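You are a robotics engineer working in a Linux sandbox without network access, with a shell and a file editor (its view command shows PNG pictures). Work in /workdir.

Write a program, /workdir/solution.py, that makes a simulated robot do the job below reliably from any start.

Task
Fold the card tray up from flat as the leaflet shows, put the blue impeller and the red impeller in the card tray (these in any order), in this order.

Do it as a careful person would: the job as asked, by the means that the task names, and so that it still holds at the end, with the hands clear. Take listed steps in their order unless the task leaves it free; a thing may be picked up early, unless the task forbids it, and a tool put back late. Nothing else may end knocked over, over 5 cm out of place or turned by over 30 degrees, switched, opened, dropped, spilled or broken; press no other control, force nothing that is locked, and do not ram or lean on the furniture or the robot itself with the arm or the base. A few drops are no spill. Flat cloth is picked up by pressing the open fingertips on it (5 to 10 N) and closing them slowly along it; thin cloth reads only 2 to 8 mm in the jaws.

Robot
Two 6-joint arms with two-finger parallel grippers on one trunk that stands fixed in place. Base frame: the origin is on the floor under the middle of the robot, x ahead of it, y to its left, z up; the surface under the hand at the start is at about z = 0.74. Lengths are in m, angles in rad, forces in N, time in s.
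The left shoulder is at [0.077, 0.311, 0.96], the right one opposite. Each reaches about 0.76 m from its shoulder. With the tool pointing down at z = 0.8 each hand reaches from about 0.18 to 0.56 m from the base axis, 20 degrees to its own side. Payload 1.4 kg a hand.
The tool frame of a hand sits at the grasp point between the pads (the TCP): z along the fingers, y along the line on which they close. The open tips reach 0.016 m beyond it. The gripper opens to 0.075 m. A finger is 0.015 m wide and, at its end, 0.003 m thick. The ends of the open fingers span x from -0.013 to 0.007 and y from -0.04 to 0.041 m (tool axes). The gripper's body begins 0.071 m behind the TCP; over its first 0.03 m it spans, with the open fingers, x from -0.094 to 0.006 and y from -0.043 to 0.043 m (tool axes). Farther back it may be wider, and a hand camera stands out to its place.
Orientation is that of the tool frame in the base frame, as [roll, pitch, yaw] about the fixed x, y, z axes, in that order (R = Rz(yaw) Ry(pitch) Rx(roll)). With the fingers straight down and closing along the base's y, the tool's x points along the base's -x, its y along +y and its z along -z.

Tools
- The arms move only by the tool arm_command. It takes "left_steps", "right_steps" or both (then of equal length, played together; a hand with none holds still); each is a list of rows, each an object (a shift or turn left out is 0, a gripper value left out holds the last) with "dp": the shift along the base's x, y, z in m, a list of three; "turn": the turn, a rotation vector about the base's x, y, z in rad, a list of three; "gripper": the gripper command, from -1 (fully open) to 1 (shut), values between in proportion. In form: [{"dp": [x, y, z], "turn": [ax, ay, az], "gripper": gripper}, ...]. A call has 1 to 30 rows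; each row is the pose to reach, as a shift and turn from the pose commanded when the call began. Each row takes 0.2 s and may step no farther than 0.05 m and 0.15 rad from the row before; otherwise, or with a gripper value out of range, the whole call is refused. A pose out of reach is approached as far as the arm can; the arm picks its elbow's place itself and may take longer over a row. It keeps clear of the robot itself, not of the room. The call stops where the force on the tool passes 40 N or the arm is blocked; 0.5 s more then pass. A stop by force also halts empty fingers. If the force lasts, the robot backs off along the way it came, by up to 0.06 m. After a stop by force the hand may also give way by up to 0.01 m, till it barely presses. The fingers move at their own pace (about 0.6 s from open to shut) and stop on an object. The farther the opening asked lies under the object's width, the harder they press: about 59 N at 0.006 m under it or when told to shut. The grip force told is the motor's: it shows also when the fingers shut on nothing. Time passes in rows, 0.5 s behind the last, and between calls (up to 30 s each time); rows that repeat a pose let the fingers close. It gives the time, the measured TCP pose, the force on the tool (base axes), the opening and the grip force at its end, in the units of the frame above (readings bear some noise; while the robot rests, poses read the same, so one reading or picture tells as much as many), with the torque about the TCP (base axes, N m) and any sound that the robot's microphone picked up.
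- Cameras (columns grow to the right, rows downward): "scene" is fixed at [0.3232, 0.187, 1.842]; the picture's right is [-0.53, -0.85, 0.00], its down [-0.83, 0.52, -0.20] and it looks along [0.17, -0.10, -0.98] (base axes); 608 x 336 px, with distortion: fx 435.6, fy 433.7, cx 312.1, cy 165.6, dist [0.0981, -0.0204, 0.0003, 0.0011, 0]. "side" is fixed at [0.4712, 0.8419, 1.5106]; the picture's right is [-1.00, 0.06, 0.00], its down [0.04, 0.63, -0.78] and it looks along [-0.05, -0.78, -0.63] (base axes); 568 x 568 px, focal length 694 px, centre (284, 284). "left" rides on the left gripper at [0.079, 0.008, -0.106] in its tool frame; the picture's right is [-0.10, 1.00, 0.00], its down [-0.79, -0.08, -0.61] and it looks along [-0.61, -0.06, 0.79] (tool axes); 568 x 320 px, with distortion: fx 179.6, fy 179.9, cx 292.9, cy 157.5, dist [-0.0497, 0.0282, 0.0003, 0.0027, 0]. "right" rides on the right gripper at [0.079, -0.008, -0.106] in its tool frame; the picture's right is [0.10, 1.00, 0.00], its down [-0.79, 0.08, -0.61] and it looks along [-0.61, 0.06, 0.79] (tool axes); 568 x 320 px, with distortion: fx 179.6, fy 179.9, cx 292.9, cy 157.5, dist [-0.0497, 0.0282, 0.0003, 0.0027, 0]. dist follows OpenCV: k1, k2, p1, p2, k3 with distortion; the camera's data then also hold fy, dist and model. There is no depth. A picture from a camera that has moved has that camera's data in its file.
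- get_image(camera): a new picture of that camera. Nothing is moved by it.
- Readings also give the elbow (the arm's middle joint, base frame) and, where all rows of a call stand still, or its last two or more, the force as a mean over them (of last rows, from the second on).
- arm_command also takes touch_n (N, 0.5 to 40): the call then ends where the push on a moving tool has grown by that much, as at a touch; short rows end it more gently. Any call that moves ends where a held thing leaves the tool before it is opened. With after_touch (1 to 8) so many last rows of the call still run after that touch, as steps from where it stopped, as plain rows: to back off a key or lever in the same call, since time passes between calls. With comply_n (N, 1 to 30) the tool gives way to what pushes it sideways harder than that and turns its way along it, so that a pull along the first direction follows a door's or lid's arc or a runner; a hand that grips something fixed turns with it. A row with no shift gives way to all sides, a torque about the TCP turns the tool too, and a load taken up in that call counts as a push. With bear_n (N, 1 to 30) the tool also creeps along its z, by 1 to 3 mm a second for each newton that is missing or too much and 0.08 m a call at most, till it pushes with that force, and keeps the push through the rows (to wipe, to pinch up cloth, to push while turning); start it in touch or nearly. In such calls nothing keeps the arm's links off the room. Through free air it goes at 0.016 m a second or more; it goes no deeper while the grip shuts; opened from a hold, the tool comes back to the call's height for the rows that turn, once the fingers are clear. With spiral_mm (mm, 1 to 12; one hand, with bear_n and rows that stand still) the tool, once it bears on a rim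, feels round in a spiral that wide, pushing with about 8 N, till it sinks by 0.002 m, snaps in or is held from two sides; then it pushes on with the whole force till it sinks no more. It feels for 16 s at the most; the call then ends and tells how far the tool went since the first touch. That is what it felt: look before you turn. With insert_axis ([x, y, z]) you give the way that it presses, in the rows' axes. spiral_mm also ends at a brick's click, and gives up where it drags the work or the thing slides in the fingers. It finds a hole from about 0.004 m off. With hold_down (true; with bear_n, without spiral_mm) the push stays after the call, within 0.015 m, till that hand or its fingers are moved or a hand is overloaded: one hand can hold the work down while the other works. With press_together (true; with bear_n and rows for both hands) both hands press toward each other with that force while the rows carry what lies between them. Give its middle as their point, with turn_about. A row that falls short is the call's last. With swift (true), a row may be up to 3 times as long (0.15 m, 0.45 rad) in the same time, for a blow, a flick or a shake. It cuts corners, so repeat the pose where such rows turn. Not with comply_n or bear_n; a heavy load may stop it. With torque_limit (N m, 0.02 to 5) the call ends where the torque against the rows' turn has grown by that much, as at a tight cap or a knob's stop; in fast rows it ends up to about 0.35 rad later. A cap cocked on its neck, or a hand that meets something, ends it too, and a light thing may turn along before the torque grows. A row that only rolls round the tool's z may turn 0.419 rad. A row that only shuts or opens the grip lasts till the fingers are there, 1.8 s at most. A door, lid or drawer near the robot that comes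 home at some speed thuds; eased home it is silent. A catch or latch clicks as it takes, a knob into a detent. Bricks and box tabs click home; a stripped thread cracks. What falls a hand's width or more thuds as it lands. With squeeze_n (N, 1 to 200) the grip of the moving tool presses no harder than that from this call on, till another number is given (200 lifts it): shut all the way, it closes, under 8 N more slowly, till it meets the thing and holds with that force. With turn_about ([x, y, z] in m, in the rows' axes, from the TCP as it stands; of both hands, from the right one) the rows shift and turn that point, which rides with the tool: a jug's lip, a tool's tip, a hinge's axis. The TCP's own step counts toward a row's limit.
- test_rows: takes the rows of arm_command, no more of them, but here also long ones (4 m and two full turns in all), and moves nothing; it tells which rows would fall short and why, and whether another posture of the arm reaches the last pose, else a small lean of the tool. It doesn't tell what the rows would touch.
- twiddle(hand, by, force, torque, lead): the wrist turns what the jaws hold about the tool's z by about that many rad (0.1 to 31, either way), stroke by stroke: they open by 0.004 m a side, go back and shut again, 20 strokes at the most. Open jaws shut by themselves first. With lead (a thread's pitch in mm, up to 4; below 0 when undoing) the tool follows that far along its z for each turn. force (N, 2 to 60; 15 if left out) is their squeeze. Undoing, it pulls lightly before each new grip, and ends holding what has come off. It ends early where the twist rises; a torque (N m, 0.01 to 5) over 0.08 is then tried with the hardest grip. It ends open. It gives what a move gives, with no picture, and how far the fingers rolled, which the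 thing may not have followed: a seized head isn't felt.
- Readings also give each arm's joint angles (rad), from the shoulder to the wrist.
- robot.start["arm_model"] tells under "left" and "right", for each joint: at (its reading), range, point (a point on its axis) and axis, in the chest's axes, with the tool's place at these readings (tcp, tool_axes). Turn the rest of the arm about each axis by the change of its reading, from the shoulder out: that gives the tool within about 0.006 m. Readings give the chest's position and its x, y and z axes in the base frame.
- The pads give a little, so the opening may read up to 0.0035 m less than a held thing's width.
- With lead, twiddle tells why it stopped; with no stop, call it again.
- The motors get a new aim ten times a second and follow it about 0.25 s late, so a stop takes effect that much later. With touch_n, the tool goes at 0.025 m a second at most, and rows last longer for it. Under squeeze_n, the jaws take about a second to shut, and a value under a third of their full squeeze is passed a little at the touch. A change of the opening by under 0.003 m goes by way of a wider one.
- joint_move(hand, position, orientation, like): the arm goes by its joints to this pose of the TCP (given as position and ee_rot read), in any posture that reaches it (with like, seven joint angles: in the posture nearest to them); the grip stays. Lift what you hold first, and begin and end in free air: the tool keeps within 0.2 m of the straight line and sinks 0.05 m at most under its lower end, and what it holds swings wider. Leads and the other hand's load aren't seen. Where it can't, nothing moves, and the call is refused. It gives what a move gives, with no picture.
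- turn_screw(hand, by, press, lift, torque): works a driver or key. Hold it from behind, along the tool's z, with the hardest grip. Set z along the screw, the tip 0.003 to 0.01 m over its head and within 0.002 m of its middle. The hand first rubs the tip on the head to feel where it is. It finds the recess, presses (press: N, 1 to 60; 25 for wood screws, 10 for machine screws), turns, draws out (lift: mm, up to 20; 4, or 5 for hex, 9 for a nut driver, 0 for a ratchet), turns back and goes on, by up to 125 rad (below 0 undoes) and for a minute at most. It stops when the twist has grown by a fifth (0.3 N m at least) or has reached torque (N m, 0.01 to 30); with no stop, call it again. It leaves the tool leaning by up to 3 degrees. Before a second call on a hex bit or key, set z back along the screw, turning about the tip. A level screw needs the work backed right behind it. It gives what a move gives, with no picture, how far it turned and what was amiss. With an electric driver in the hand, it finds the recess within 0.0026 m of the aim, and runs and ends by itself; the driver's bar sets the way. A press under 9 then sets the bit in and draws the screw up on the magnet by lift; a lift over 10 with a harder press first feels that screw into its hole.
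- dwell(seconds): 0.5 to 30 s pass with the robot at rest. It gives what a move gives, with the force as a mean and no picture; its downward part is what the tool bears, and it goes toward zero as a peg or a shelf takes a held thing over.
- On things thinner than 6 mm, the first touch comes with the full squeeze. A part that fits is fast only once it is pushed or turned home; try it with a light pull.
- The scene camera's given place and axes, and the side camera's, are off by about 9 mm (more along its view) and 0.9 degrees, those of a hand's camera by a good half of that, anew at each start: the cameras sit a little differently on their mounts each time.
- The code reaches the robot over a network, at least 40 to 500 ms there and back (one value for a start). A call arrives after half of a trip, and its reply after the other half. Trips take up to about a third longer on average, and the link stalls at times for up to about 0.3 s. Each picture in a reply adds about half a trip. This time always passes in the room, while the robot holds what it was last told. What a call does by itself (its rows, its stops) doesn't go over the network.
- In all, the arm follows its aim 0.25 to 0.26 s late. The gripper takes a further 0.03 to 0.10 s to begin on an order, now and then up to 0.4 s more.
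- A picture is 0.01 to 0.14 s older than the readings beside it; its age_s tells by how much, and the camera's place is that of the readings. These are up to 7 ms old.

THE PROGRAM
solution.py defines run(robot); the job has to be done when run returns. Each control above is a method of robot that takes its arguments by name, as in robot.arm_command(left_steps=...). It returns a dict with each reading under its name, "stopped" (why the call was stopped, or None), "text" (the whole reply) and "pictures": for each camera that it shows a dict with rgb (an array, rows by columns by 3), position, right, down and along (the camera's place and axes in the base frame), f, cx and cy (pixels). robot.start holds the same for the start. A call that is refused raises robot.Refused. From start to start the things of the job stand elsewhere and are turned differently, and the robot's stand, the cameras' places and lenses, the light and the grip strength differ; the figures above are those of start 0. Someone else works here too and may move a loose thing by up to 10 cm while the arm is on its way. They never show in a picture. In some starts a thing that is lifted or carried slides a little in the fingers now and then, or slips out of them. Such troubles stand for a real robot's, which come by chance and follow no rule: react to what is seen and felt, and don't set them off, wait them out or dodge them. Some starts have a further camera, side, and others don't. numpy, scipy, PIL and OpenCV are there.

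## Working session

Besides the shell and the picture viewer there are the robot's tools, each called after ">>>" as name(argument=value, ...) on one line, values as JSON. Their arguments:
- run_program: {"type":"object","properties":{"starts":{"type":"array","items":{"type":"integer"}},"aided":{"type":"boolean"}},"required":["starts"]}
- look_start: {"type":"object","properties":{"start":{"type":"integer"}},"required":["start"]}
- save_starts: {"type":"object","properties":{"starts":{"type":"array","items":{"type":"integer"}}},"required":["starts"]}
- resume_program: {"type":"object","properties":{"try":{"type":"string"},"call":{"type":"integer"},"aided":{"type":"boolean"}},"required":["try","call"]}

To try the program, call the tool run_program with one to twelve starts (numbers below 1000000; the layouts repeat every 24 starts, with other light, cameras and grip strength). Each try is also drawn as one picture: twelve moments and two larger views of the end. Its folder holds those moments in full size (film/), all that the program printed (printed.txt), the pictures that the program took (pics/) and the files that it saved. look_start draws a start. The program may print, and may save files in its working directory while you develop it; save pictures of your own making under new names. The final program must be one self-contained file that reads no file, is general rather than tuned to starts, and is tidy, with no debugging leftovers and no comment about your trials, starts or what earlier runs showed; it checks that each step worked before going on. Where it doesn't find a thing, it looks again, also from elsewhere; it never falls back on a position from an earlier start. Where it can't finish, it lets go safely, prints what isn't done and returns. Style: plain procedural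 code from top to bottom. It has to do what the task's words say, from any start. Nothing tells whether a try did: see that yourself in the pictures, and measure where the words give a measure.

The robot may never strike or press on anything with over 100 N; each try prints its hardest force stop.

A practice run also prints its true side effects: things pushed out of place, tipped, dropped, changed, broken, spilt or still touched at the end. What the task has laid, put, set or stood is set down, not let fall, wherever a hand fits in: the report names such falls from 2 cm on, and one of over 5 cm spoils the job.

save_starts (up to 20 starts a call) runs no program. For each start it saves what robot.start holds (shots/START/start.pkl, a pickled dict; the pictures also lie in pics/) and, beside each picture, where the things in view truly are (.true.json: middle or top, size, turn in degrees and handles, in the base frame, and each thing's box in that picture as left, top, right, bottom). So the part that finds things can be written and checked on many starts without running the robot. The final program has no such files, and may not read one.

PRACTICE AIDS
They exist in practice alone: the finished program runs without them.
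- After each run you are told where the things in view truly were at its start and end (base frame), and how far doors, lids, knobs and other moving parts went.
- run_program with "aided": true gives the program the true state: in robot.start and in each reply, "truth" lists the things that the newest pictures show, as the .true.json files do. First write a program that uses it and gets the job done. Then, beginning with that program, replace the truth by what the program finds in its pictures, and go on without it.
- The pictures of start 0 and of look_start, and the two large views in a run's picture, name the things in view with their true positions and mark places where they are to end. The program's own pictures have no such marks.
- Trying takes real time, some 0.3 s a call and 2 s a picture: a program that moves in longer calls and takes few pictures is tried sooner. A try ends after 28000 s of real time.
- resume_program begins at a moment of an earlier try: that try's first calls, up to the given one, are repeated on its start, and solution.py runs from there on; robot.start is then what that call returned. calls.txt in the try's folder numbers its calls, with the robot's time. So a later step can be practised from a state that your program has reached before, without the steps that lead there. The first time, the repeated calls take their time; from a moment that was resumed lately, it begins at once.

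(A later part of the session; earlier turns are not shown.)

```bash
cd /workdir; sed -n '/STEP/,$p' runs/037_start12/trace.txt | cut -c1-200 | head -40; echo; sed -n '/STEP/,$p' runs/037_start16/trace.txt | cut -c1-200 | head -60
```

```text
#31 t50 ==== STEP ('up', 1)
#32 t56 fly left @477,-60,101.4 W 0/0 E0 0/0 E2 0/0 F0 0/0/0 F2 0/0/0
#35 t56 LOOK @462,-64,101.0 W 0/0 E0 0/0 E2 0/0 F0 0/0/0 F2 0/0/0 | true @477,-60,101.4 W 0/0 E0 0/0 E2 0/0 F0 0/0/0 F2 0/0/0
#36 t58 l move to [ 0 55 16] err [ 2 -1 -1] F [0 0 0] gap 75.0/0 @477,-60,101.4 W 0/0 E0 0/0 E2 0/0 F0 0/0/0 F2 0/0/0
#37 t61 l move to [ 0 73  2] err [1 4 3] F [  0  -1 -22] gap 74.8/0 @477,-60,101.4 W 0/0 E0 0/0 E2 0/0 F0 0/0/0 F2 0/0/0
   ** ['stopped in row 3 (left hand): the force on the tool passed its limit at 40 N (the readings are from after the stop); the commanded pose is now the measured one']
#38 t62 TROUBLE stopped in row 3 (left hand): the force on the tool passed its limit at 40 N (the readings are from after the stop); the commanded pose is now the measured one ['raise_wall', 'prise', 
#40 t70 fly left @478,-62,102.0 W ?/? E0 ?/? E2 ?/0 F0 ?/?/? F2 ?/?/0
#42 t70 LOOK @463,-61,101.6 W 0/0 E0 0/0 E2 0/0 F0 0/0/0 F2 0/0/0 | true @478,-62,102.0 W ?/? E0 ?/? E2 ?/0 F0 ?/?/? F2 ?/?/0
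#42 t70 ==== STEP ('up', 1)
#43 t75 fly left @478,-62,102.1 W 0/0 E0 0/0 E2 0/0 F0 0/0/0 F2 0/0/0
#46 t75 LOOK @462,-65,101.4 W 0/0 E0 0/0 E2 0/0 F0 0/0/0 F2 0/0/0 | true @478,-62,102.1 W 0/0 E0 0/0 E2 0/0 F0 0/0/0 F2 0/0/0
#47 t77 l move to [ 0 55 16] err [ 9  6 -8] F [0 0 1] gap 75.0/0 @478,-62,102.1 W 0/0 E0 0/0 E2 0/0 F0 0/0/0 F2 0/0/0
#48 t79 l move to [ 0 73  2] err [ 9 10 -4] F [ -1  -1 -23] gap 74.8/0 @479,-63,102.3 W 0/0 E0 0/0 E2 0/0 F0 0/0/0 F2 0/0/0
   ** ['stopped in row 3 (left hand): the force on the tool passed its limit at 40 N (the readings are from after the stop); the commanded pose is now the measured one']
#49 t80 TROUBLE stopped in row 3 (left hand): the force on the tool passed its limit at 40 N (the readings are from after the stop); the commanded pose is now the measured one ['raise_wall', 'prise', 
#51 t88 fly left @480,-64,102.0 W ?/? E0 ?/? E2 ?/0 F0 ?/?/? F2 ?/?/0
#53 t88 LOOK @466,-63,101.8 W 0/0 E0 0/0 E2 0/0 F0 0/0/0 F2 0/0/0 | true @480,-64,102.0 W ?/? E0 ?/? E2 ?/0 F0 ?/?/? F2 ?/?/0
#53 t88 ==== STEP ('up', 1)
#54 t93 fly left @480,-64,102.1 W 0/0 E0 0/0 E2 0/0 F0 0/0/0 F2 0/0/0
#57 t93 LOOK @464,-66,101.5 W 0/0 E0 0/0 E2 0/0 F0 0/0/0 F2 0/0/0 | true @480,-64,102.1 W 0/0 E0 0/0 E2 0/0 F0 0/0/0 F2 0/0/0
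#58 t95 l move to [45 55 16] err [ 4  3 -9] F [0 0 0] gap 74.6/0 @483,-67,102.1 W 0/0 E0 0/0 E2 0/0 F0 0/0/0 F2 0/0/0
#59 t97 l move to [45 73  2] err [ 5  8 -4] F [ -2  -2 -24] gap 74.6/0 @483,-67,102.1 W 0/0 E0 0/0 E2 0/0 F0 0/0/0 F2 0/0/0
   ** ['stopped in row 2 (left hand): the force on the tool passed its limit at 40 N (the readings are from after the stop); the commanded pose is now the measured one']
#60 t98 TROUBLE stopped in row 2 (left hand): the force on the tool passed its limit at 40 N (the readings are from after the stop); the commanded pose is now the measured one ['raise_wall', 'prise', 
#62 t105 fly left @484,-68,102.0 W ?/? E0 ?/? E2 ?/0 F0 ?/?/? F2 ?/?/0
#64 t105 LOOK @470,-67,101.8 W 0/0 E0 0/0 E2 0/0 F0 0/0/0 F2 0/0/0 | true @484,-68,102.0 W ?/? E0 ?/? E2 ?/0 F0 ?/?/? F2 ?/?/0
#64 t105 ==== STEP ('up', 1)
#65 t110 fly left @484,-68,102.0 W 0/0 E0 0/0 E2 0/0 F0 0/0/0 F2 0/0/0
#68 t110 LOOK @469,-71,101.6 W 0/0 E0 0/0 E2 0/0 F0 0/0/0 F2 0/0/0 | true @484,-68,102.0 W 0/0 E0 0/0 E2 0/0 F0 0/0/0 F2 0/0/0
#69 t112 l move to [45 55 16] err [ 4  6 -9] F [-1 -1 -1] gap 74.4/0 @488,-71,102.3 W 0/0 E0 0/0 E2 0/0 F0 0/0/0 F2 0/0/0
#70 t114 l move to [45 73  2] err [ 5 12 -4] F [ -1  -2 -24] gap 74.4/0 @488,-71,102.3 W 0/0 E0 0/0 E2 0/0 F0 0/0/0 F2 0/0/0
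   ** ['stopped in row 2 (left hand): the force on the tool passed its limit at 40 N (the readings are from after the stop); the commanded pose is now the measured one']
#71 t115 TROUBLE stopped in row 2 (left hand): the force on the tool passed its limit at 40 N (the readings are from after the stop); the commanded pose is now the measured one ['raise_wall', 'prise',
#73 t122 fly left @489,-72,102.0 W ?/? E0 ?/? E2 ?/0 F0 ?/?/? F2 ?/?/0
#75 t122 LOOK @475,-71,101.8 W 0/0 E0 0/0 E2 0/0 F0 0/0/0 F2 0/0/0 | true @489,-72,102.0 W ?/? E0 ?/? E2 ?/0 F0 ?/?/? F2 ?/?/0
#75 t122 end; wall 193 s, cpu 6 s 19:38:22

#31 t52 ==== STEP ('up', 1)
#32 t58 fly left @452,13,90.3 W 0/0 E0 0/0 E2 0/0 F0 0/0/0 F2 0/0/0
#35 t58 LOOK @449,10,90.8 W 0/0 E0 0/0 E2 0/0 F0 0/0/0 F2 0/0/0 | true @452,13,90.3 W 0/0 E0 0/0 E2 0/0 F0 0/0/0 F2 0/0/0
#36 t60 l move to [ 0 54 16] err [ 2  2 -3] F [0 0 1] gap 75.1/0 @452,13,90.3 W 0/0 E0 0/0 E2 0/0 F0 0/0/0 F2 0/0/0
#37 t62 l move to [ 0 73  2] err [4 5 4] F [ -2  -1 -25] gap 74.5/0 @452,13,90.3 W 0/0 E0 0/0 E2 0/0 F0 0/0/0 F2 0/0/0
   ** ['stopped in row 3 (left hand): the force on the tool passed its limit at 40 N (the readings are from after the stop); the commanded pose is now the measured one']
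#38 t63 TROUBLE stopped in row 3 (left hand): the force on the tool passed its limit at 40 N (the readings are from after the stop); the commanded pose is now the measured one ['raise_wall', 'prise', 
#40 t70 fly left @453,12,90.0 W ?/? E0 0/? E2 ?/? F0 ?/0/0 F2 ?/?/?
#42 t70 LOOK @451,14,90.7 W 0/0 E0 0/0 E2 0/0 F0 0/0/0 F2 0/0/0 | true @453,12,90.0 W ?/? E0 0/? E2 ?/? F0 ?/0/0 F2 ?/?/?
#42 t70 ==== STEP ('up', 1)
#43 t75 fly left @453,12,90.3 W 0/0 E0 0/0 E2 0/0 F0 0/0/0 F2 0/0/0
#46 t75 LOOK @450,9,90.6 W 0/0 E0 0/0 E2 0/0 F0 0/0/0 F2 0/0/0 | true @453,12,90.3 W 0/0 E0 0/0 E2 0/0 F0 0/0/0 F2 0/0/0
#47 t77 l move to [ 0 55 16] err [ 8  2 -8] F [0 0 2] gap 75.1/0 @454,11,90.6 W 0/0 E0 0/0 E2 0/0 F0 0/0/0 F2 0/0/0
#48 t79 l move to [ 0 73  2] err [10  7 -1] F [ -2  -1 -25] gap 74.8/0 @454,12,90.6 W 0/0 E0 0/0 E2 0/0 F0 0/0/0 F2 0/0/0
#49 t80 l move to [ 0 71  2] err [11  6 -2] F [ -3  -2 -27] gap 63.8/9 @452,12,90.6 W 0/0 E0 0/0 E2 0/0 F0 0/0/0 F2 0/0/0
#50 t83 l move to [ 0 55  3] err [12  7  2] F [ -2   0 -24] gap 54.2/9 @452,12,90.6 W 37/0 E0 0/0 E2 0/0 F0 0/0/0 F2 0/0/0
#51 t85 l move to [ 0 55 28] err [  9   9 -13] F [0 0 3] gap 75.1/0 @452,12,90.6 W 12/0 E0 0/0 E2 0/0 F0 0/0/0 F2 0/0/0
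#52 t86 l move to [  0  80 110] err [  8   8 -12] F [0 0 2] gap 75.1/0 @452,12,90.6 W 12/0 E0 0/0 E2 0/0 F0 0/0/0 F2 0/0/0
#55 t86 LOOK @450,9,91.3 W 12/0 E0 0/0 E2 0/0 F0 0/0/0 F2 0/0/0 | true @452,12,90.6 W 12/0 E0 0/0 E2 0/0 F0 0/0/0 F2 0/0/0
#55 t86 ==== -> False
#55 t86 ==== STEP ('up', 1)
#56 t88 l move to [ 0 55 28] err [  9   6 -15] F [0 0 3] gap 71.9/0 @452,12,90.6 W 12/0 E0 0/0 E2 0/0 F0 0/0/0 F2 0/0/0
#57 t90 l move to [ 0 55  3] err [ 5  6 -2] F [ -2  -1 -24] gap 71.9/0 @456,9,90.6 W 12/0 E0 0/0 E2 0/0 F0 0/0/0 F2 0/0/0
#58 t92 l move to [ 0 55  3] err [ 7  3 -3] F [ -2  -2 -26] gap 60.0/14 @456,9,90.6 W 12/0 E0 0/0 E2 0/0 F0 0/0/0 F2 0/0/0
#59 t95 l move to [ 0 55  3] err [7 4 2] F [ -2   0 -23] gap 53.6/10 @456,9,90.6 W 48/0 E0 0/0 E2 0/0 F0 0/0/0 F2 0/0/0
#60 t96 l move to [ 0 55 28] err [  8   9 -16] F [1 0 3] gap 74.5/0 @456,10,90.6 W 17/0 E0 0/0 E2 0/0 F0 0/0/0 F2 0/0/0
#61 t98 l move to [  0  80 110] err [  6   8 -13] F [0 0 3] gap 74.5/0 @456,10,90.6 W 17/0 E0 0/0 E2 0/0 F0 0/0/0 F2 0/0/0
#64 t98 LOOK @453,7,91.2 W 17/0 E0 0/0 E2 0/0 F0 0/0/0 F2 0/0/0 | true @456,10,90.6 W 17/0 E0 0/0 E2 0/0 F0 0/0/0 F2 0/0/0
#64 t98 ==== -> False
#64 t98 ==== STEP ('up', 1)
#65 t100 l move to [  0 137  37] err [  5   6 -17] F [2 2 6] gap 43.5/0 @456,10,90.6 W 17/0 E0 0/0 E2 0/0 F0 0/0/0 F2 0/0/0
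#66 t102 l move to [  0 116  18] err [ 8 25 -1] F [ -9 -10 -19] gap 43.8/1 @456,10,90.6 W 17/0 E0 0/0 E2 0/0 F0 0/0/0 F2 0/0/0
#67 t104 l move to [ 0 87 53] err [  1  10 -11] F [ 0 -2 -7] gap 7.5/26 @469,4,90.0 W 32/0 E0 0/0 E2 0/0 F0 0/0/0 F2 0/0/0
#67 t104 TROUBLE the left hand does not hold the wall ['raise_wall', 'pinch', 'check_gap']
#69 t111 fly left @470,4,90.0 W ?/? E0 ?/? E2 ?/? F0 ?/?/? F2 ?/?/?
#71 t111 LOOK @467,5,90.3 W 17/0 E0 0/0 E2 0/0 F0 0/0/0 F2 0/0/0 | true @470,4,90.0 W ?/? E0 ?/? E2 ?/? F0 ?/?/? F2 ?/?/?
#71 t111 ==== STEP ('up', 1)
#72 t115 fly left @470,4,90.0 W 22/0 E0 0/0 E2 0/0 F0 0/0/0 F2 0/0/0
#75 t115 LOOK @466,2,90.1 W 22/0 E0 0/0 E2 0/0 F0 0/0/0 F2 0/0/0 | true @470,4,90.0 W 22/0 E0 0/0 E2 0/0 F0 0/0/0 F2 0/0/0
#76 t118 l move to [  0 137  46] err [ 22  11 -17] F [-3 -3 -1] gap 45.5/0 @470,4,90.0 W 22/0 E0 0/0 E2 0/0 F0 0/0/0 F2 0/0/0
   ** ['stopped in row 2 (left hand): the force on the tool passed its limit at 40 N (the readings are from after the stop); the commanded pose is now the measured one']
#77 t119 TROUBLE stopped in row 2 (left hand): the force on the tool passed its limit at 40 N (the readings are from after the stop); the commanded pose is now the measured one ['raise_wall', 'pinch',
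#79 t126 fly left @470,4,90.0 W ?/? E0 0/? E2 ?/? F0 ?/?/0 F2 ?/?/?
#81 t126 LOOK @467,5,90.4 W 22/0 E0 0/0 E2 0/0 F0 0/0/0 F2 0/0/0 | true @470,4,90.0 W ?/? E0 0/? E2 ?/? F0 ?/?/0 F2 ?/?/?
#81 t126 ==== STEP ('up', 1)
#82 t130 fly left @470,4,90.0 W 21/0 E0 0/0 E2 0/0 F0 0/0/0 F2 0/0/0
#85 t130 LOOK @467,1,90.3 W 21/0 E0 0/0 E2 0/0 F0 0/0/0 F2 0/0/0 | true @470,4,90.0 W 21/0 E0 0/0 E2 0/0 F0 0/0/0 F2 0/0/0
#86 t132 l move to [  0 137  44] err [-2 -3  2] F [-2 -2 -4] gap 44.9/0 @470,4,90.0 W 21/0 E0 0/0 E2 0/0 F0 0/0/0 F2 0/0/0
   ** ['stopped in row 4 (left hand): the force on the tool passed its limit at 40 N (the readings are from after the stop); the commanded pose is now the measured one']
#87 t134 TROUBLE stopped in row 4 (left hand): the force on the tool passed its limit at 40 N (the readings are from after the stop); the commanded pose is now the measured one ['raise_wall', 'pinch',
#89 t141 fly left @470,4,90.0 W ?/? E0 0/? E2 ?/? F0 ?/?/0 F2 ?/?/?
#91 t141 LOOK @467,5,90.4 W 21/0 E0 0/0 E2 0/0 F0 0/0/0 F2 0/0/0 | true @470,4,90.0 W ?/? E0 0/? E2 ?/? F0 ?/?/0 F2 ?/?/?
#91 t141 end; wall 218 s, cpu 6 s 19:38:47
```

```bash
cd /workdir && sed -n '/STEP/,$p' runs/037_start5/trace.txt | cut -c1-150 | sed 's/ F0.*//' ; grep -n "def \|prise" dev/sk.py | head -40
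```

```text
#30 t47 ==== STEP ('up', 3)
#31 t52 fly right @419,-32,29.8 W 0/0 E0 0/0 E2 0/0
#34 t52 LOOK @411,-35,29.4 W 0/0 E0 0/0 E2 0/0
#35 t55 r move to [  0 -54  16] err [-2 -1 -2] F [0 0 0] gap 75.0/0 @419,-32,29.8 W 0/0 E0 0/0 E2 0/0
#36 t56 r move to [  0 -73   2] err [-3 -1  0] F [  0   0 -20] gap 74.7/0 @419,-32,29.6 W 0/0 E0 0/0 E2 0/0
#37 t58 r move to [  0 -71   2] err [-3 -1  0] F [  0   0 -20] gap 62.6/6 @421,-35,29.6 W 0/0 E0 0/0 E2 0/0
#38 t61 r move to [  0 -54   3] err [-2 -2 -2] F [  0   0 -22] gap 46.8/0 @421,-35,29.6 W 0/10 E0 0/0 E2 0/0
#39 t63 r move to [  0 -54  28] err [-2  0 -2] F [0 0 1] gap 75.0/0 @420,-33,29.3 W 0/10 E0 0/0 E2 0/0
#40 t64 r move to [  0 -80 110] err [-2 -1 -2] F [0 0 1] gap 75.0/0 @420,-33,29.3 W 0/10 E0 0/0 E2 0/0
#43 t64 LOOK @411,-36,29.2 W 0/10 E0 0/0 E2 0/0
#43 t64 impeller red (array([0.658, 0.301, 0.74 ]), np.float64(0.7468879668049793))
#43 t64 ==== -> False
#43 t64 ==== STEP ('up', 3)
#44 t66 r move to [  0 -54  26] err [-1  0 -2] F [0 0 1] gap 75.0/0 @420,-33,29.3 W 0/10 E0 0/0 E2 0/0
#45 t68 r move to [  0 -54   3] err [-1  2  0] F [  0   0 -20] gap 71.9/1 @420,-33,29.3 W 0/10 E0 0/0 E2 0/0
#46 t70 r move to [  0 -54   3] err [-2  2  0] F [  0   0 -21] gap 64.2/10 @420,-34,29.2 W 0/10 E0 0/0 E2 0/0
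#47 t73 r move to [  0 -54   3] err [ 0 -1  0] F [  0   0 -21] gap 53.0/13 @419,-33,29.3 W 0/46 E0 0/0 E2 0/0
#48 t75 r move to [  0 -54  28] err [-2  1 -3] F [0 0 0] gap 75.0/0 @419,-33,29.3 W 0/18 E0 0/0 E2 0/0
#49 t76 r move to [  0 -80 110] err [-2  0 -3] F [0 0 1] gap 75.0/0 @419,-33,29.3 W 0/18 E0 0/0 E2 0/0
#52 t76 LOOK @411,-35,29.1 W 0/18 E0 0/0 E2 0/0
#52 t76 impeller red (array([0.658, 0.301, 0.74 ]), np.float64(0.7458333333333333))
#52 t76 ==== -> False
#52 t76 ==== STEP ('up', 3)
#53 t78 r move to [   0 -137   39] err [-2  0 -2] F [0 0 1] gap 44.0/0 @419,-33,29.3 W 0/18 E0 0/0 E2 0/0
#54 t79 r move to [   0 -115   19] err [-2  1 -4] F [0 0 2] gap 44.0/0 @419,-33,29.3 W 0/18 E0 0/0 E2 0/0
#55 t82 r move to [  0 -87  53] err [-3  7 -1] F [ 0 -1 -6] gap 2.5/51 @412,-24,30.0 W 0/60 E0 0/0 E2 0/0
#56 t83 r move to [  0 -61   1] err [-3 10  2] F [ 1 -1 -8] gap 2.2/51 @412,-24,30.2 W 0/78 E0 0/0 E2 0/0
#57 t86 r move to [  0 -61   1] err [-3  1 -3] F [0 0 0] gap 50.2/0 @409,-17,29.6 W 0/37 E0 0/0 E2 0/0
#58 t87 r move to [  0 -80 110] err [-3  0 -3] F [0 0 1] gap 75.0/0 @409,-17,29.6 W 0/37 E0 0/0 E2 0/0
#61 t87 LOOK @400,-19,29.4 W 0/37 E0 0/0 E2 0/0
#61 t87 impeller red (array([0.658, 0.301, 0.74 ]), np.float64(0.7458333333333333))
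#61 t87 ==== -> True
#61 t87 ==== STEP ('wall', 3)
#61 t87 best_pose Stance(hand='right', side=3, face=1, pitch=15, t=0) [400. -19.  29.] 20
#61 t87 best_pose Stance(hand='right', side=3, face=1, pitch=15, t=0) [400. -19.  29.] 20
#62 t90 r move to [   0 -126   74] err [-1 -1 -3] F [0 0 1] gap 53.0/0 @409,-17,29.6 W 0/37 E0 0/0 E2 0/0
#63 t91 r move to [   0 -107   36] err [-2 -1 -4] F [0 0 1] gap 53.0/0 @409,-17,29.6 W 0/37 E0 0/0 E2 0/0
#64 t94 r move to [  0 -75  58] err [ 0  0 -6] F [-1  0 -4] gap 2.2/46 @412,-18,29.3 W 0/77 E0 0/0 E2 0/0
#65 t95 r move to [  0 -62   1] err [-1  3 -1] F [ 0 -1  1] gap 2.2/46 @409,-14,29.6 W 2/77 E0 0/0 E2 0/0
#66 t98 r move to [  0 -62   1] err [-1  4  4] F [ 1  1 -4] gap 2.8/49 @407,-10,28.3 W 2/142 E0 0/-8 E2 -8/0
#68 t106 r move to [  0 -62   1] err [-1  1 -2] F [0 0 1] gap 2.2/46 @409,-14,29.6 W 1/89 E0 0/-8 E2 -8/0
#69 t107 r move to [  0 -62   1] err [-2  0 -2] F [-1  0  2] gap 50.2/0 @409,-15,29.6 W 1/84 E0 0/-8 E2 -8/0
#70 t109 r move to [  0 -80 110] err [ 1  0 -3] F [0 0 0] gap 75.0/0 @409,-15,29.6 W 1/84 E0 0/-8 E2 -8/0
#73 t109 LOOK @402,-16,28.9 W 1/84 E0 0/-8 E2 -8/0
#73 t109 ==== -> True
#73 t109 ==== STEP ('up', 1)
#74 t111 fly right @409,-15,29.6 W 1/84 E0 0/-8 E2 -8/0
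#77 t111 LOOK @402,-15,29.1 W 1/84 E0 0/-8 E2 -8/0
#77 t111 impeller red (array([0.658, 0.301, 0.74 ]), np.float64(0.7468879668049793))
#78 t113 r move to [ 0 55 17] err [ 0 -1 -2] F [0 0 1] gap 75.0/0 @409,-15,29.6 W 1/84 E0 0/-8 E2 -8/0
#79 t114 r move to [ 0 73  2] err [-3  2  3] F [  1   0 -21] gap 74.7/0 @409,-15,29.6 W 1/84 E0 0/-8 E2 -8/0
#80 t116 r move to [ 0 71  2] err [-3  4  3] F [  0  -1 -19] gap 66.7/7 @407,-12,29.6 W 1/84 E0 0/-8 E2 -8/0
#81 t119 r move to [ 0 55  3] err [-4 -2 -1] F [  0   0 -20] gap 50.5/0 @407,-12,29.3 W 11/84 E0 0/-8 E2 -8/0
#82 t121 r move to [ 0 55 28] err [-4 -1  1] F [0 0 0] gap 74.4/0 @407,-12,29.6 W 11/84 E0 0/-8 E2 -8/0
#83 t122 r move to [  0  80 110] err [ 0 -1  0] F [0 0 0] gap 74.4/0 @407,-12,29.6 W 11/84 E0 0/-8 E2 -8/0
#86 t122 LOOK @403,-13,29.0 W 11/84 E0 0/-8 E2 -8/0
#86 t122 impeller red (array([0.658, 0.301, 0.74 ]), np.float64(0.7458333333333333))
#86 t122 ==== -> False
#86 t122 ==== STEP ('up', 1)
#87 t124 r move to [ 0 54 27] err [ 0  1 -1] F [0 0 0] gap 74.4/0 @407,-12,29.6 W 11/84 E0 0/-8 E2 -8/0
#88 t126 r move to [ 0 54  3] err [-1  3  2] F [  0   0 -21] gap 74.7/1 @407,-12,29.6 W 11/84 E0 0/-8 E2 -8/0
#89 t127 r move to [ 0 54  3] err [0 2 3] F [  0   0 -20] gap 64.8/9 @406,-11,29.6 W 11/84 E0 0/-8 E2 -8/0
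#90 t130 r move to [ 0 54  3] err [-2  5  0] F [ -1  -1 -18] gap 53.3/11 @407,-12,29.4 W 46/84 E0 0/-8 E2 -8/0
#91 t132 r move to [ 0 54 28] err [-2  0  0] F [0 0 0] gap 75.0/0 @407,-14,29.6 W 18/84 E0 0/-8 E2 -8/0
#92 t133 r move to [  0  80 110] err [-2 -2  2] F [0 0 0] gap 75.0/0 @407,-14,29.6 W 18/84 E0 0/-8 E2 -8/0
#95 t133 LOOK @403,-14,29.0 W 18/84 E0 0/-8 E2 -8/0
#95 t133 ==== -> False
#95 t133 ==== STEP ('up', 1)
#96 t135 r move to [  0 137  38] err [-2 -2 -1] F [0 0 1] gap 44.0/0 @407,-14,29.6 W 18/84 E0 0/-8 E2 -8/0
#97 t137 r move to [  0 115  18] err [ 0  2 -1] F [0 0 0] gap 44.0/0 @407,-14,29.6 W 18/84 E0 0/-8 E2 -8/0
#98 t139 r move to [ 0 87 53] err [-4 -1 -5] F [ 0  0 -5] gap 3.7/51 @414,-37,28.3 W 39/84 E0 0/-8 E2 -8/0
#99 t141 r move to [ 0 61  1] err [-5  0  0] F [ 0  0 -8] gap 3.7/51 @414,-37,28.3 W 55/84 E0 0/-8 E2 -8/0
#100 t143 r move to [ 0 61  1] err [-2 -2  1] F [ 0  0 -1] gap 49.6/0 @419,-45,28.3 W 24/84 E0 0/-8 E2 -8/0
#101 t145 r move to [  0  80 110] err [-2  0  0] F [0 0 0] gap 74.7/0 @419,-45,28.3 W 24/84 E0 0/-8 E2 -8/0
#104 t145 LOOK @414,-45,27.7 W 24/84 E0 0/-8 E2 -8/0
#104 t145 ==== -> False
#104 t145 ==== STEP ('up', 1)
#105 t147 r move to [  0 138  52] err [-3  0  2] F [0 0 1] gap 46.5/0 @419,-45,28.3 W 24/84 E0 0/-8 E2 -8/0
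#106 t148 r move to [  0 113  25] err [ 1  2 -2] F [0 0 0] gap 46.5/0 @419,-45,28.3 W 24/84 E0 0/-8 E2 -8/0
#107 t151 r move to [ 0 87 53] err [ 0 -5  2] F [-1  0 -7] gap 2.2/51 @421,-53,27.3 W 62/83 E0 0/-8 E2 -8/0
#108 t152 r move to [ 0 61  1] err [ 1 -8  3] F [ 0  1 -8] gap 2.2/51 @421,-53,27.0 W 79/83 E0 0/-8 E2 -8/0
#109 t155 r move to [ 0 61  1] err [-2  0  0] F [ 1  0 -2] gap 50.2/0 @425,-62,27.0 W 38/83 E0 0/-8 E2 -8/0
#110 t156 r move to [  0  80 110] err [0 1 0] F [0 0 0] gap 75.0/0 @425,-62,27.0 W 38/83 E0 0/-8 E2 -8/0
#113 t156 LOOK @419,-63,26.6 W 38/83 E0 0/-8 E2 -8/0
#113 t156 ==== -> True
#113 t156 ==== STEP ('wall', 1)
#113 t156 best_pose Stance(hand='left', side=1, face=-1, pitch=15, t=0) [440. 140.  20.] 11
#113 t156 best_pose Stance(hand='right', side=1, face=-1, pitch=27, t=0) [419. -63.  27.] 20
#113 t156 best_pose Stance(hand='left', side=1, face=1, pitch=15, t=45) [335.  20.  90.] 8
#113 t156 best_pose Stance(hand='right', side=1, face=-1, pitch=27, t=0) [470. -60.  55.] 16
#114 t159 r move to [  0 126  74] err [0 0 2] F [0 0 0] gap 52.1/0 @425,-62,27.0 W 38/83 E0 0/-8 E2 -8/0
#115 t160 r move to [  0 106  36] err [-2  0 -2] F [-1  0  1] gap 52.1/0 @425,-62,27.0 W 38/83 E0 0/-8 E2 -8/0
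#116 t163 r move to [ 0 75 58] err [ 0 -1 -1] F [-1  0 -5] gap 2.2/38 @425,-64,26.2 W 76/83 E0 0/-8 E2 -8/0
#117 t164 r move to [ 0 61  1] err [ 2 -4  4] F [ 0  0 -1] gap 2.2/38 @427,-64,26.3 W 76/83 E0 0/-8 E2 -8/0
#118 t167 r move to [ 0 61  1] err [-3 -2 -3] F [ 0  0 -6] gap 2.2/38 @426,-67,26.7 W 129/83 E0 0/-8 E2 -8/0
#120 t174 r move to [ 0 61  1] err [-2 -1 -1] F [0 0 0] gap 2.2/39 @426,-63,27.0 W 76/83 E0 0/-8 E2 -8/0
#121 t176 r slide to [17 34  1] err [-2 -1 -1] F [0 0 0] gap 2.2/38 @473,-59,54.9 W 76/83 E0 0/-8 E2 -8/0
#122 t178 r move to [ 0 62  1] err [-3  0 -1] F [0 0 1] gap 50.2/0 @473,-59,55.2 W 74/83 E0 0/-8 E2 -8/0
#123 t179 r move to [  0  80 110] err [-1  0  1] F [0 0 1] gap 75.0/0 @473,-59,55.2 W 74/83 E0 0/-8 E2 -8/0
#126 t179 LOOK @467,-62,54.5 W 74/83 E0 0/-8 E2 -8/0
#126 t179 ==== -> True
#126 t179 ==== STEP ('ear', 2, 1)
#126 t179 best_pose Stance(hand='left', side=0, face=0, pitch=30, t=1) [466. -62.  54.] 20
#127 t184 fly right @473,-59,55.0 W ?/? E0 ?/? E2 -8/0
#128 t189 fly left @473,-59,55.2 W 74/83 E0 0/-8 E2 -8/0
#131 t189 LOOK @470,-57,54.3 W 74/83 E0 0/-8 E2 -8/0
#132 t190 l move to [66 83 76] err [ 1 -2  0] F [0 0 0] gap 41.8/0 @473,-59,55.2 W 74/83 E0 0/-8 E2 -8/0
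#133 t193 l move to [66 70 32] err [ 0 -2  0] F [0 0 0] gap 2.2/51 @475,-61,54.8 W 75/83 E0 0/-8 E2 -8/0
#134 t195 l slide to [59 68 33] err [ 2 -2  0] F [0 0 0] gap 2.2/51 @474,-64,55.2 W 78/83 E0 0/-8 E2 -8/0
#135 t197 l move to [66 63 33] err [ 1  2 -1] F [  0   0 -16] gap 2.2/51 @472,-63,55.6 W 89/83 E0 0/-8 E2 -8/0
#136 t199 end; wall 320 s, cpu 8 s 19:40:30
1:def frame(k): c=S['card'];return np.array([c[0],c[1],0.74]),rz(c[2]+k*np.pi/2)
2:def pt(f,n,t,z): return f[0]+f[1]@[n,t,z]/1000
3:def tool(f,face,P,roll): return f[1]@ry(-np.radians(roll))@rz(face*np.pi/2)@ry(-np.radians(P))@DOWN
4:def sind(a): return np.sin(np.radians(a))
5:def cosd(a): return np.cos(np.radians(a))
6:def gc(mm): return gcmd(mm/1000)
7:def pivot(h,k,D,L,t,face,P,th0,top,sq=11,N=24,a=7):
11:    def both(w,z,F,**kw): return K(A(z)+R(r0)@(tA(w*(1-2*share))-tA(w)),R(r0),F,tip=tA(w*(1-2*share)),**kw)
18:def pinch(h,k,t,face,P,th0,sig):
30:def bend(h,k,t,face,P,tip,th,F=6,say='bend',n=1):
32:def letgo(h,k,t,face,P,tip,th):
35:def hold(h,k,n,t,yaw,P,N=20):
39:def unhold(h):
42:def ear(h,k,s,thw,yaw,P,top=140,r=38,w=33):
44:    def key(a,F):
52:def ear2(h,k,s,thw,yaw,P,w=28,d=36,back=18):
54:    def key(x,y,Fx=0,Fy=0,**kw): return K(pt(f,*(np.array([94.9,s*61.5,1.5])+up*w+n*x+m*y)),R,f[1]@(n*Fx+m*Fy),**kw)
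60:def flap(h,k,face,P,sig=25,t=0):
62:    def key(u,z,Fn=0,Fz=0,r=-sig,tip=tB(50),**kw): return K(pt(f,u,t,z),R(r),f[1]@[Fn,0,Fz],tip=tip,**kw)
78:def ear3(h,k,s,face,thw,sig=22,w=32,d=40,back=14):
80:    def key(x,y,Fx=0,Fy=0,**kw): return K(pt(f,*(np.array([94.9,s*61.5,1.5])+up*w+n*x+m*y)),R,f[1]@(n*Fx+m*Fy),**kw)
89:def over(h,k,face,P,sig=25,t=0):
91:    def key(u,z,Fn=0,Fz=0,r=-sig,tip=tB(50),**kw): return K(pt(f,u,t,z),R(r),f[1]@[Fn,0,Fz],tip=tip,**kw)
103:def over(h,k,face,P,sig=25,t=0):
105:    def key(u,z,Fn=0,Fz=0,r=-sig,tip=tA(50),**kw): return K(pt(f,u,t,z),R(r),f[1]@[Fn,0,Fz],tip=tip,**kw)
116:def overbend(h,k,t,face,P,th0,top=158,roll=24):
119:    def key(z,r,g,F=(0,0,0),**kw): return K(pt(f,vA,t,z),R(r),f[1]@F,tip=tA(g),g=gc(g),**kw)
126:def slide(h,k,t,face,P,pose):
132:def leaning(f,yaw,ln,lt):
135:def ear4(h,k,s,yaw,lm,yaw2,lm2,d=40,back=22,thw=86):
138:    def key(x,y,w,R,Fx=0,Fy=0,**kw): return K(pt(f,*(np.array([94.9,s*61.5,1.5])+up*w+n*x+m*y)),R,f[1]@(n*Fx+m*Fy),**kw)
147:def crease(h,k,t,face,P,th0,top=148,r=45):
149:    def key(a,F,roll,r=r,o=4.5,**kw): return K(pt(f,61.5+r*cosd(a)+o*sind(a),t,1.5+r*sind(a)-o*cosd(a)*0.4),R(roll),f[1]@[-F*sind(a),0,F*cosd(a)],**kw)
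154:def holder(h,k,n,t,face,P,roll,N=20,fly_=True):
159:def crease(h,k,t,yaw,P0,P1,th0,top=148,r=45):
161:    def key(a,F,s,r=r,o=5.5,**kw): return K(pt(f,61.5+r*cosd(a)+o*sind(a),t,1.5+r*sind(a)-o*cosd(a)*0.3),R(s),f[1]@[-F*sind(a),0,F*cosd(a)],**kw)
166:def inward(f,P,lean=0): return f[1]@rx(-np.radians(lean))@toolR(180,P)
167:def clamp(h,k,s,n=66,P=30,N=16,th=88,g0=45):
172:def unclamp(h):
176:def ear5(h,k,s,P=28,thw=87,gp=30,y0=-28):
```

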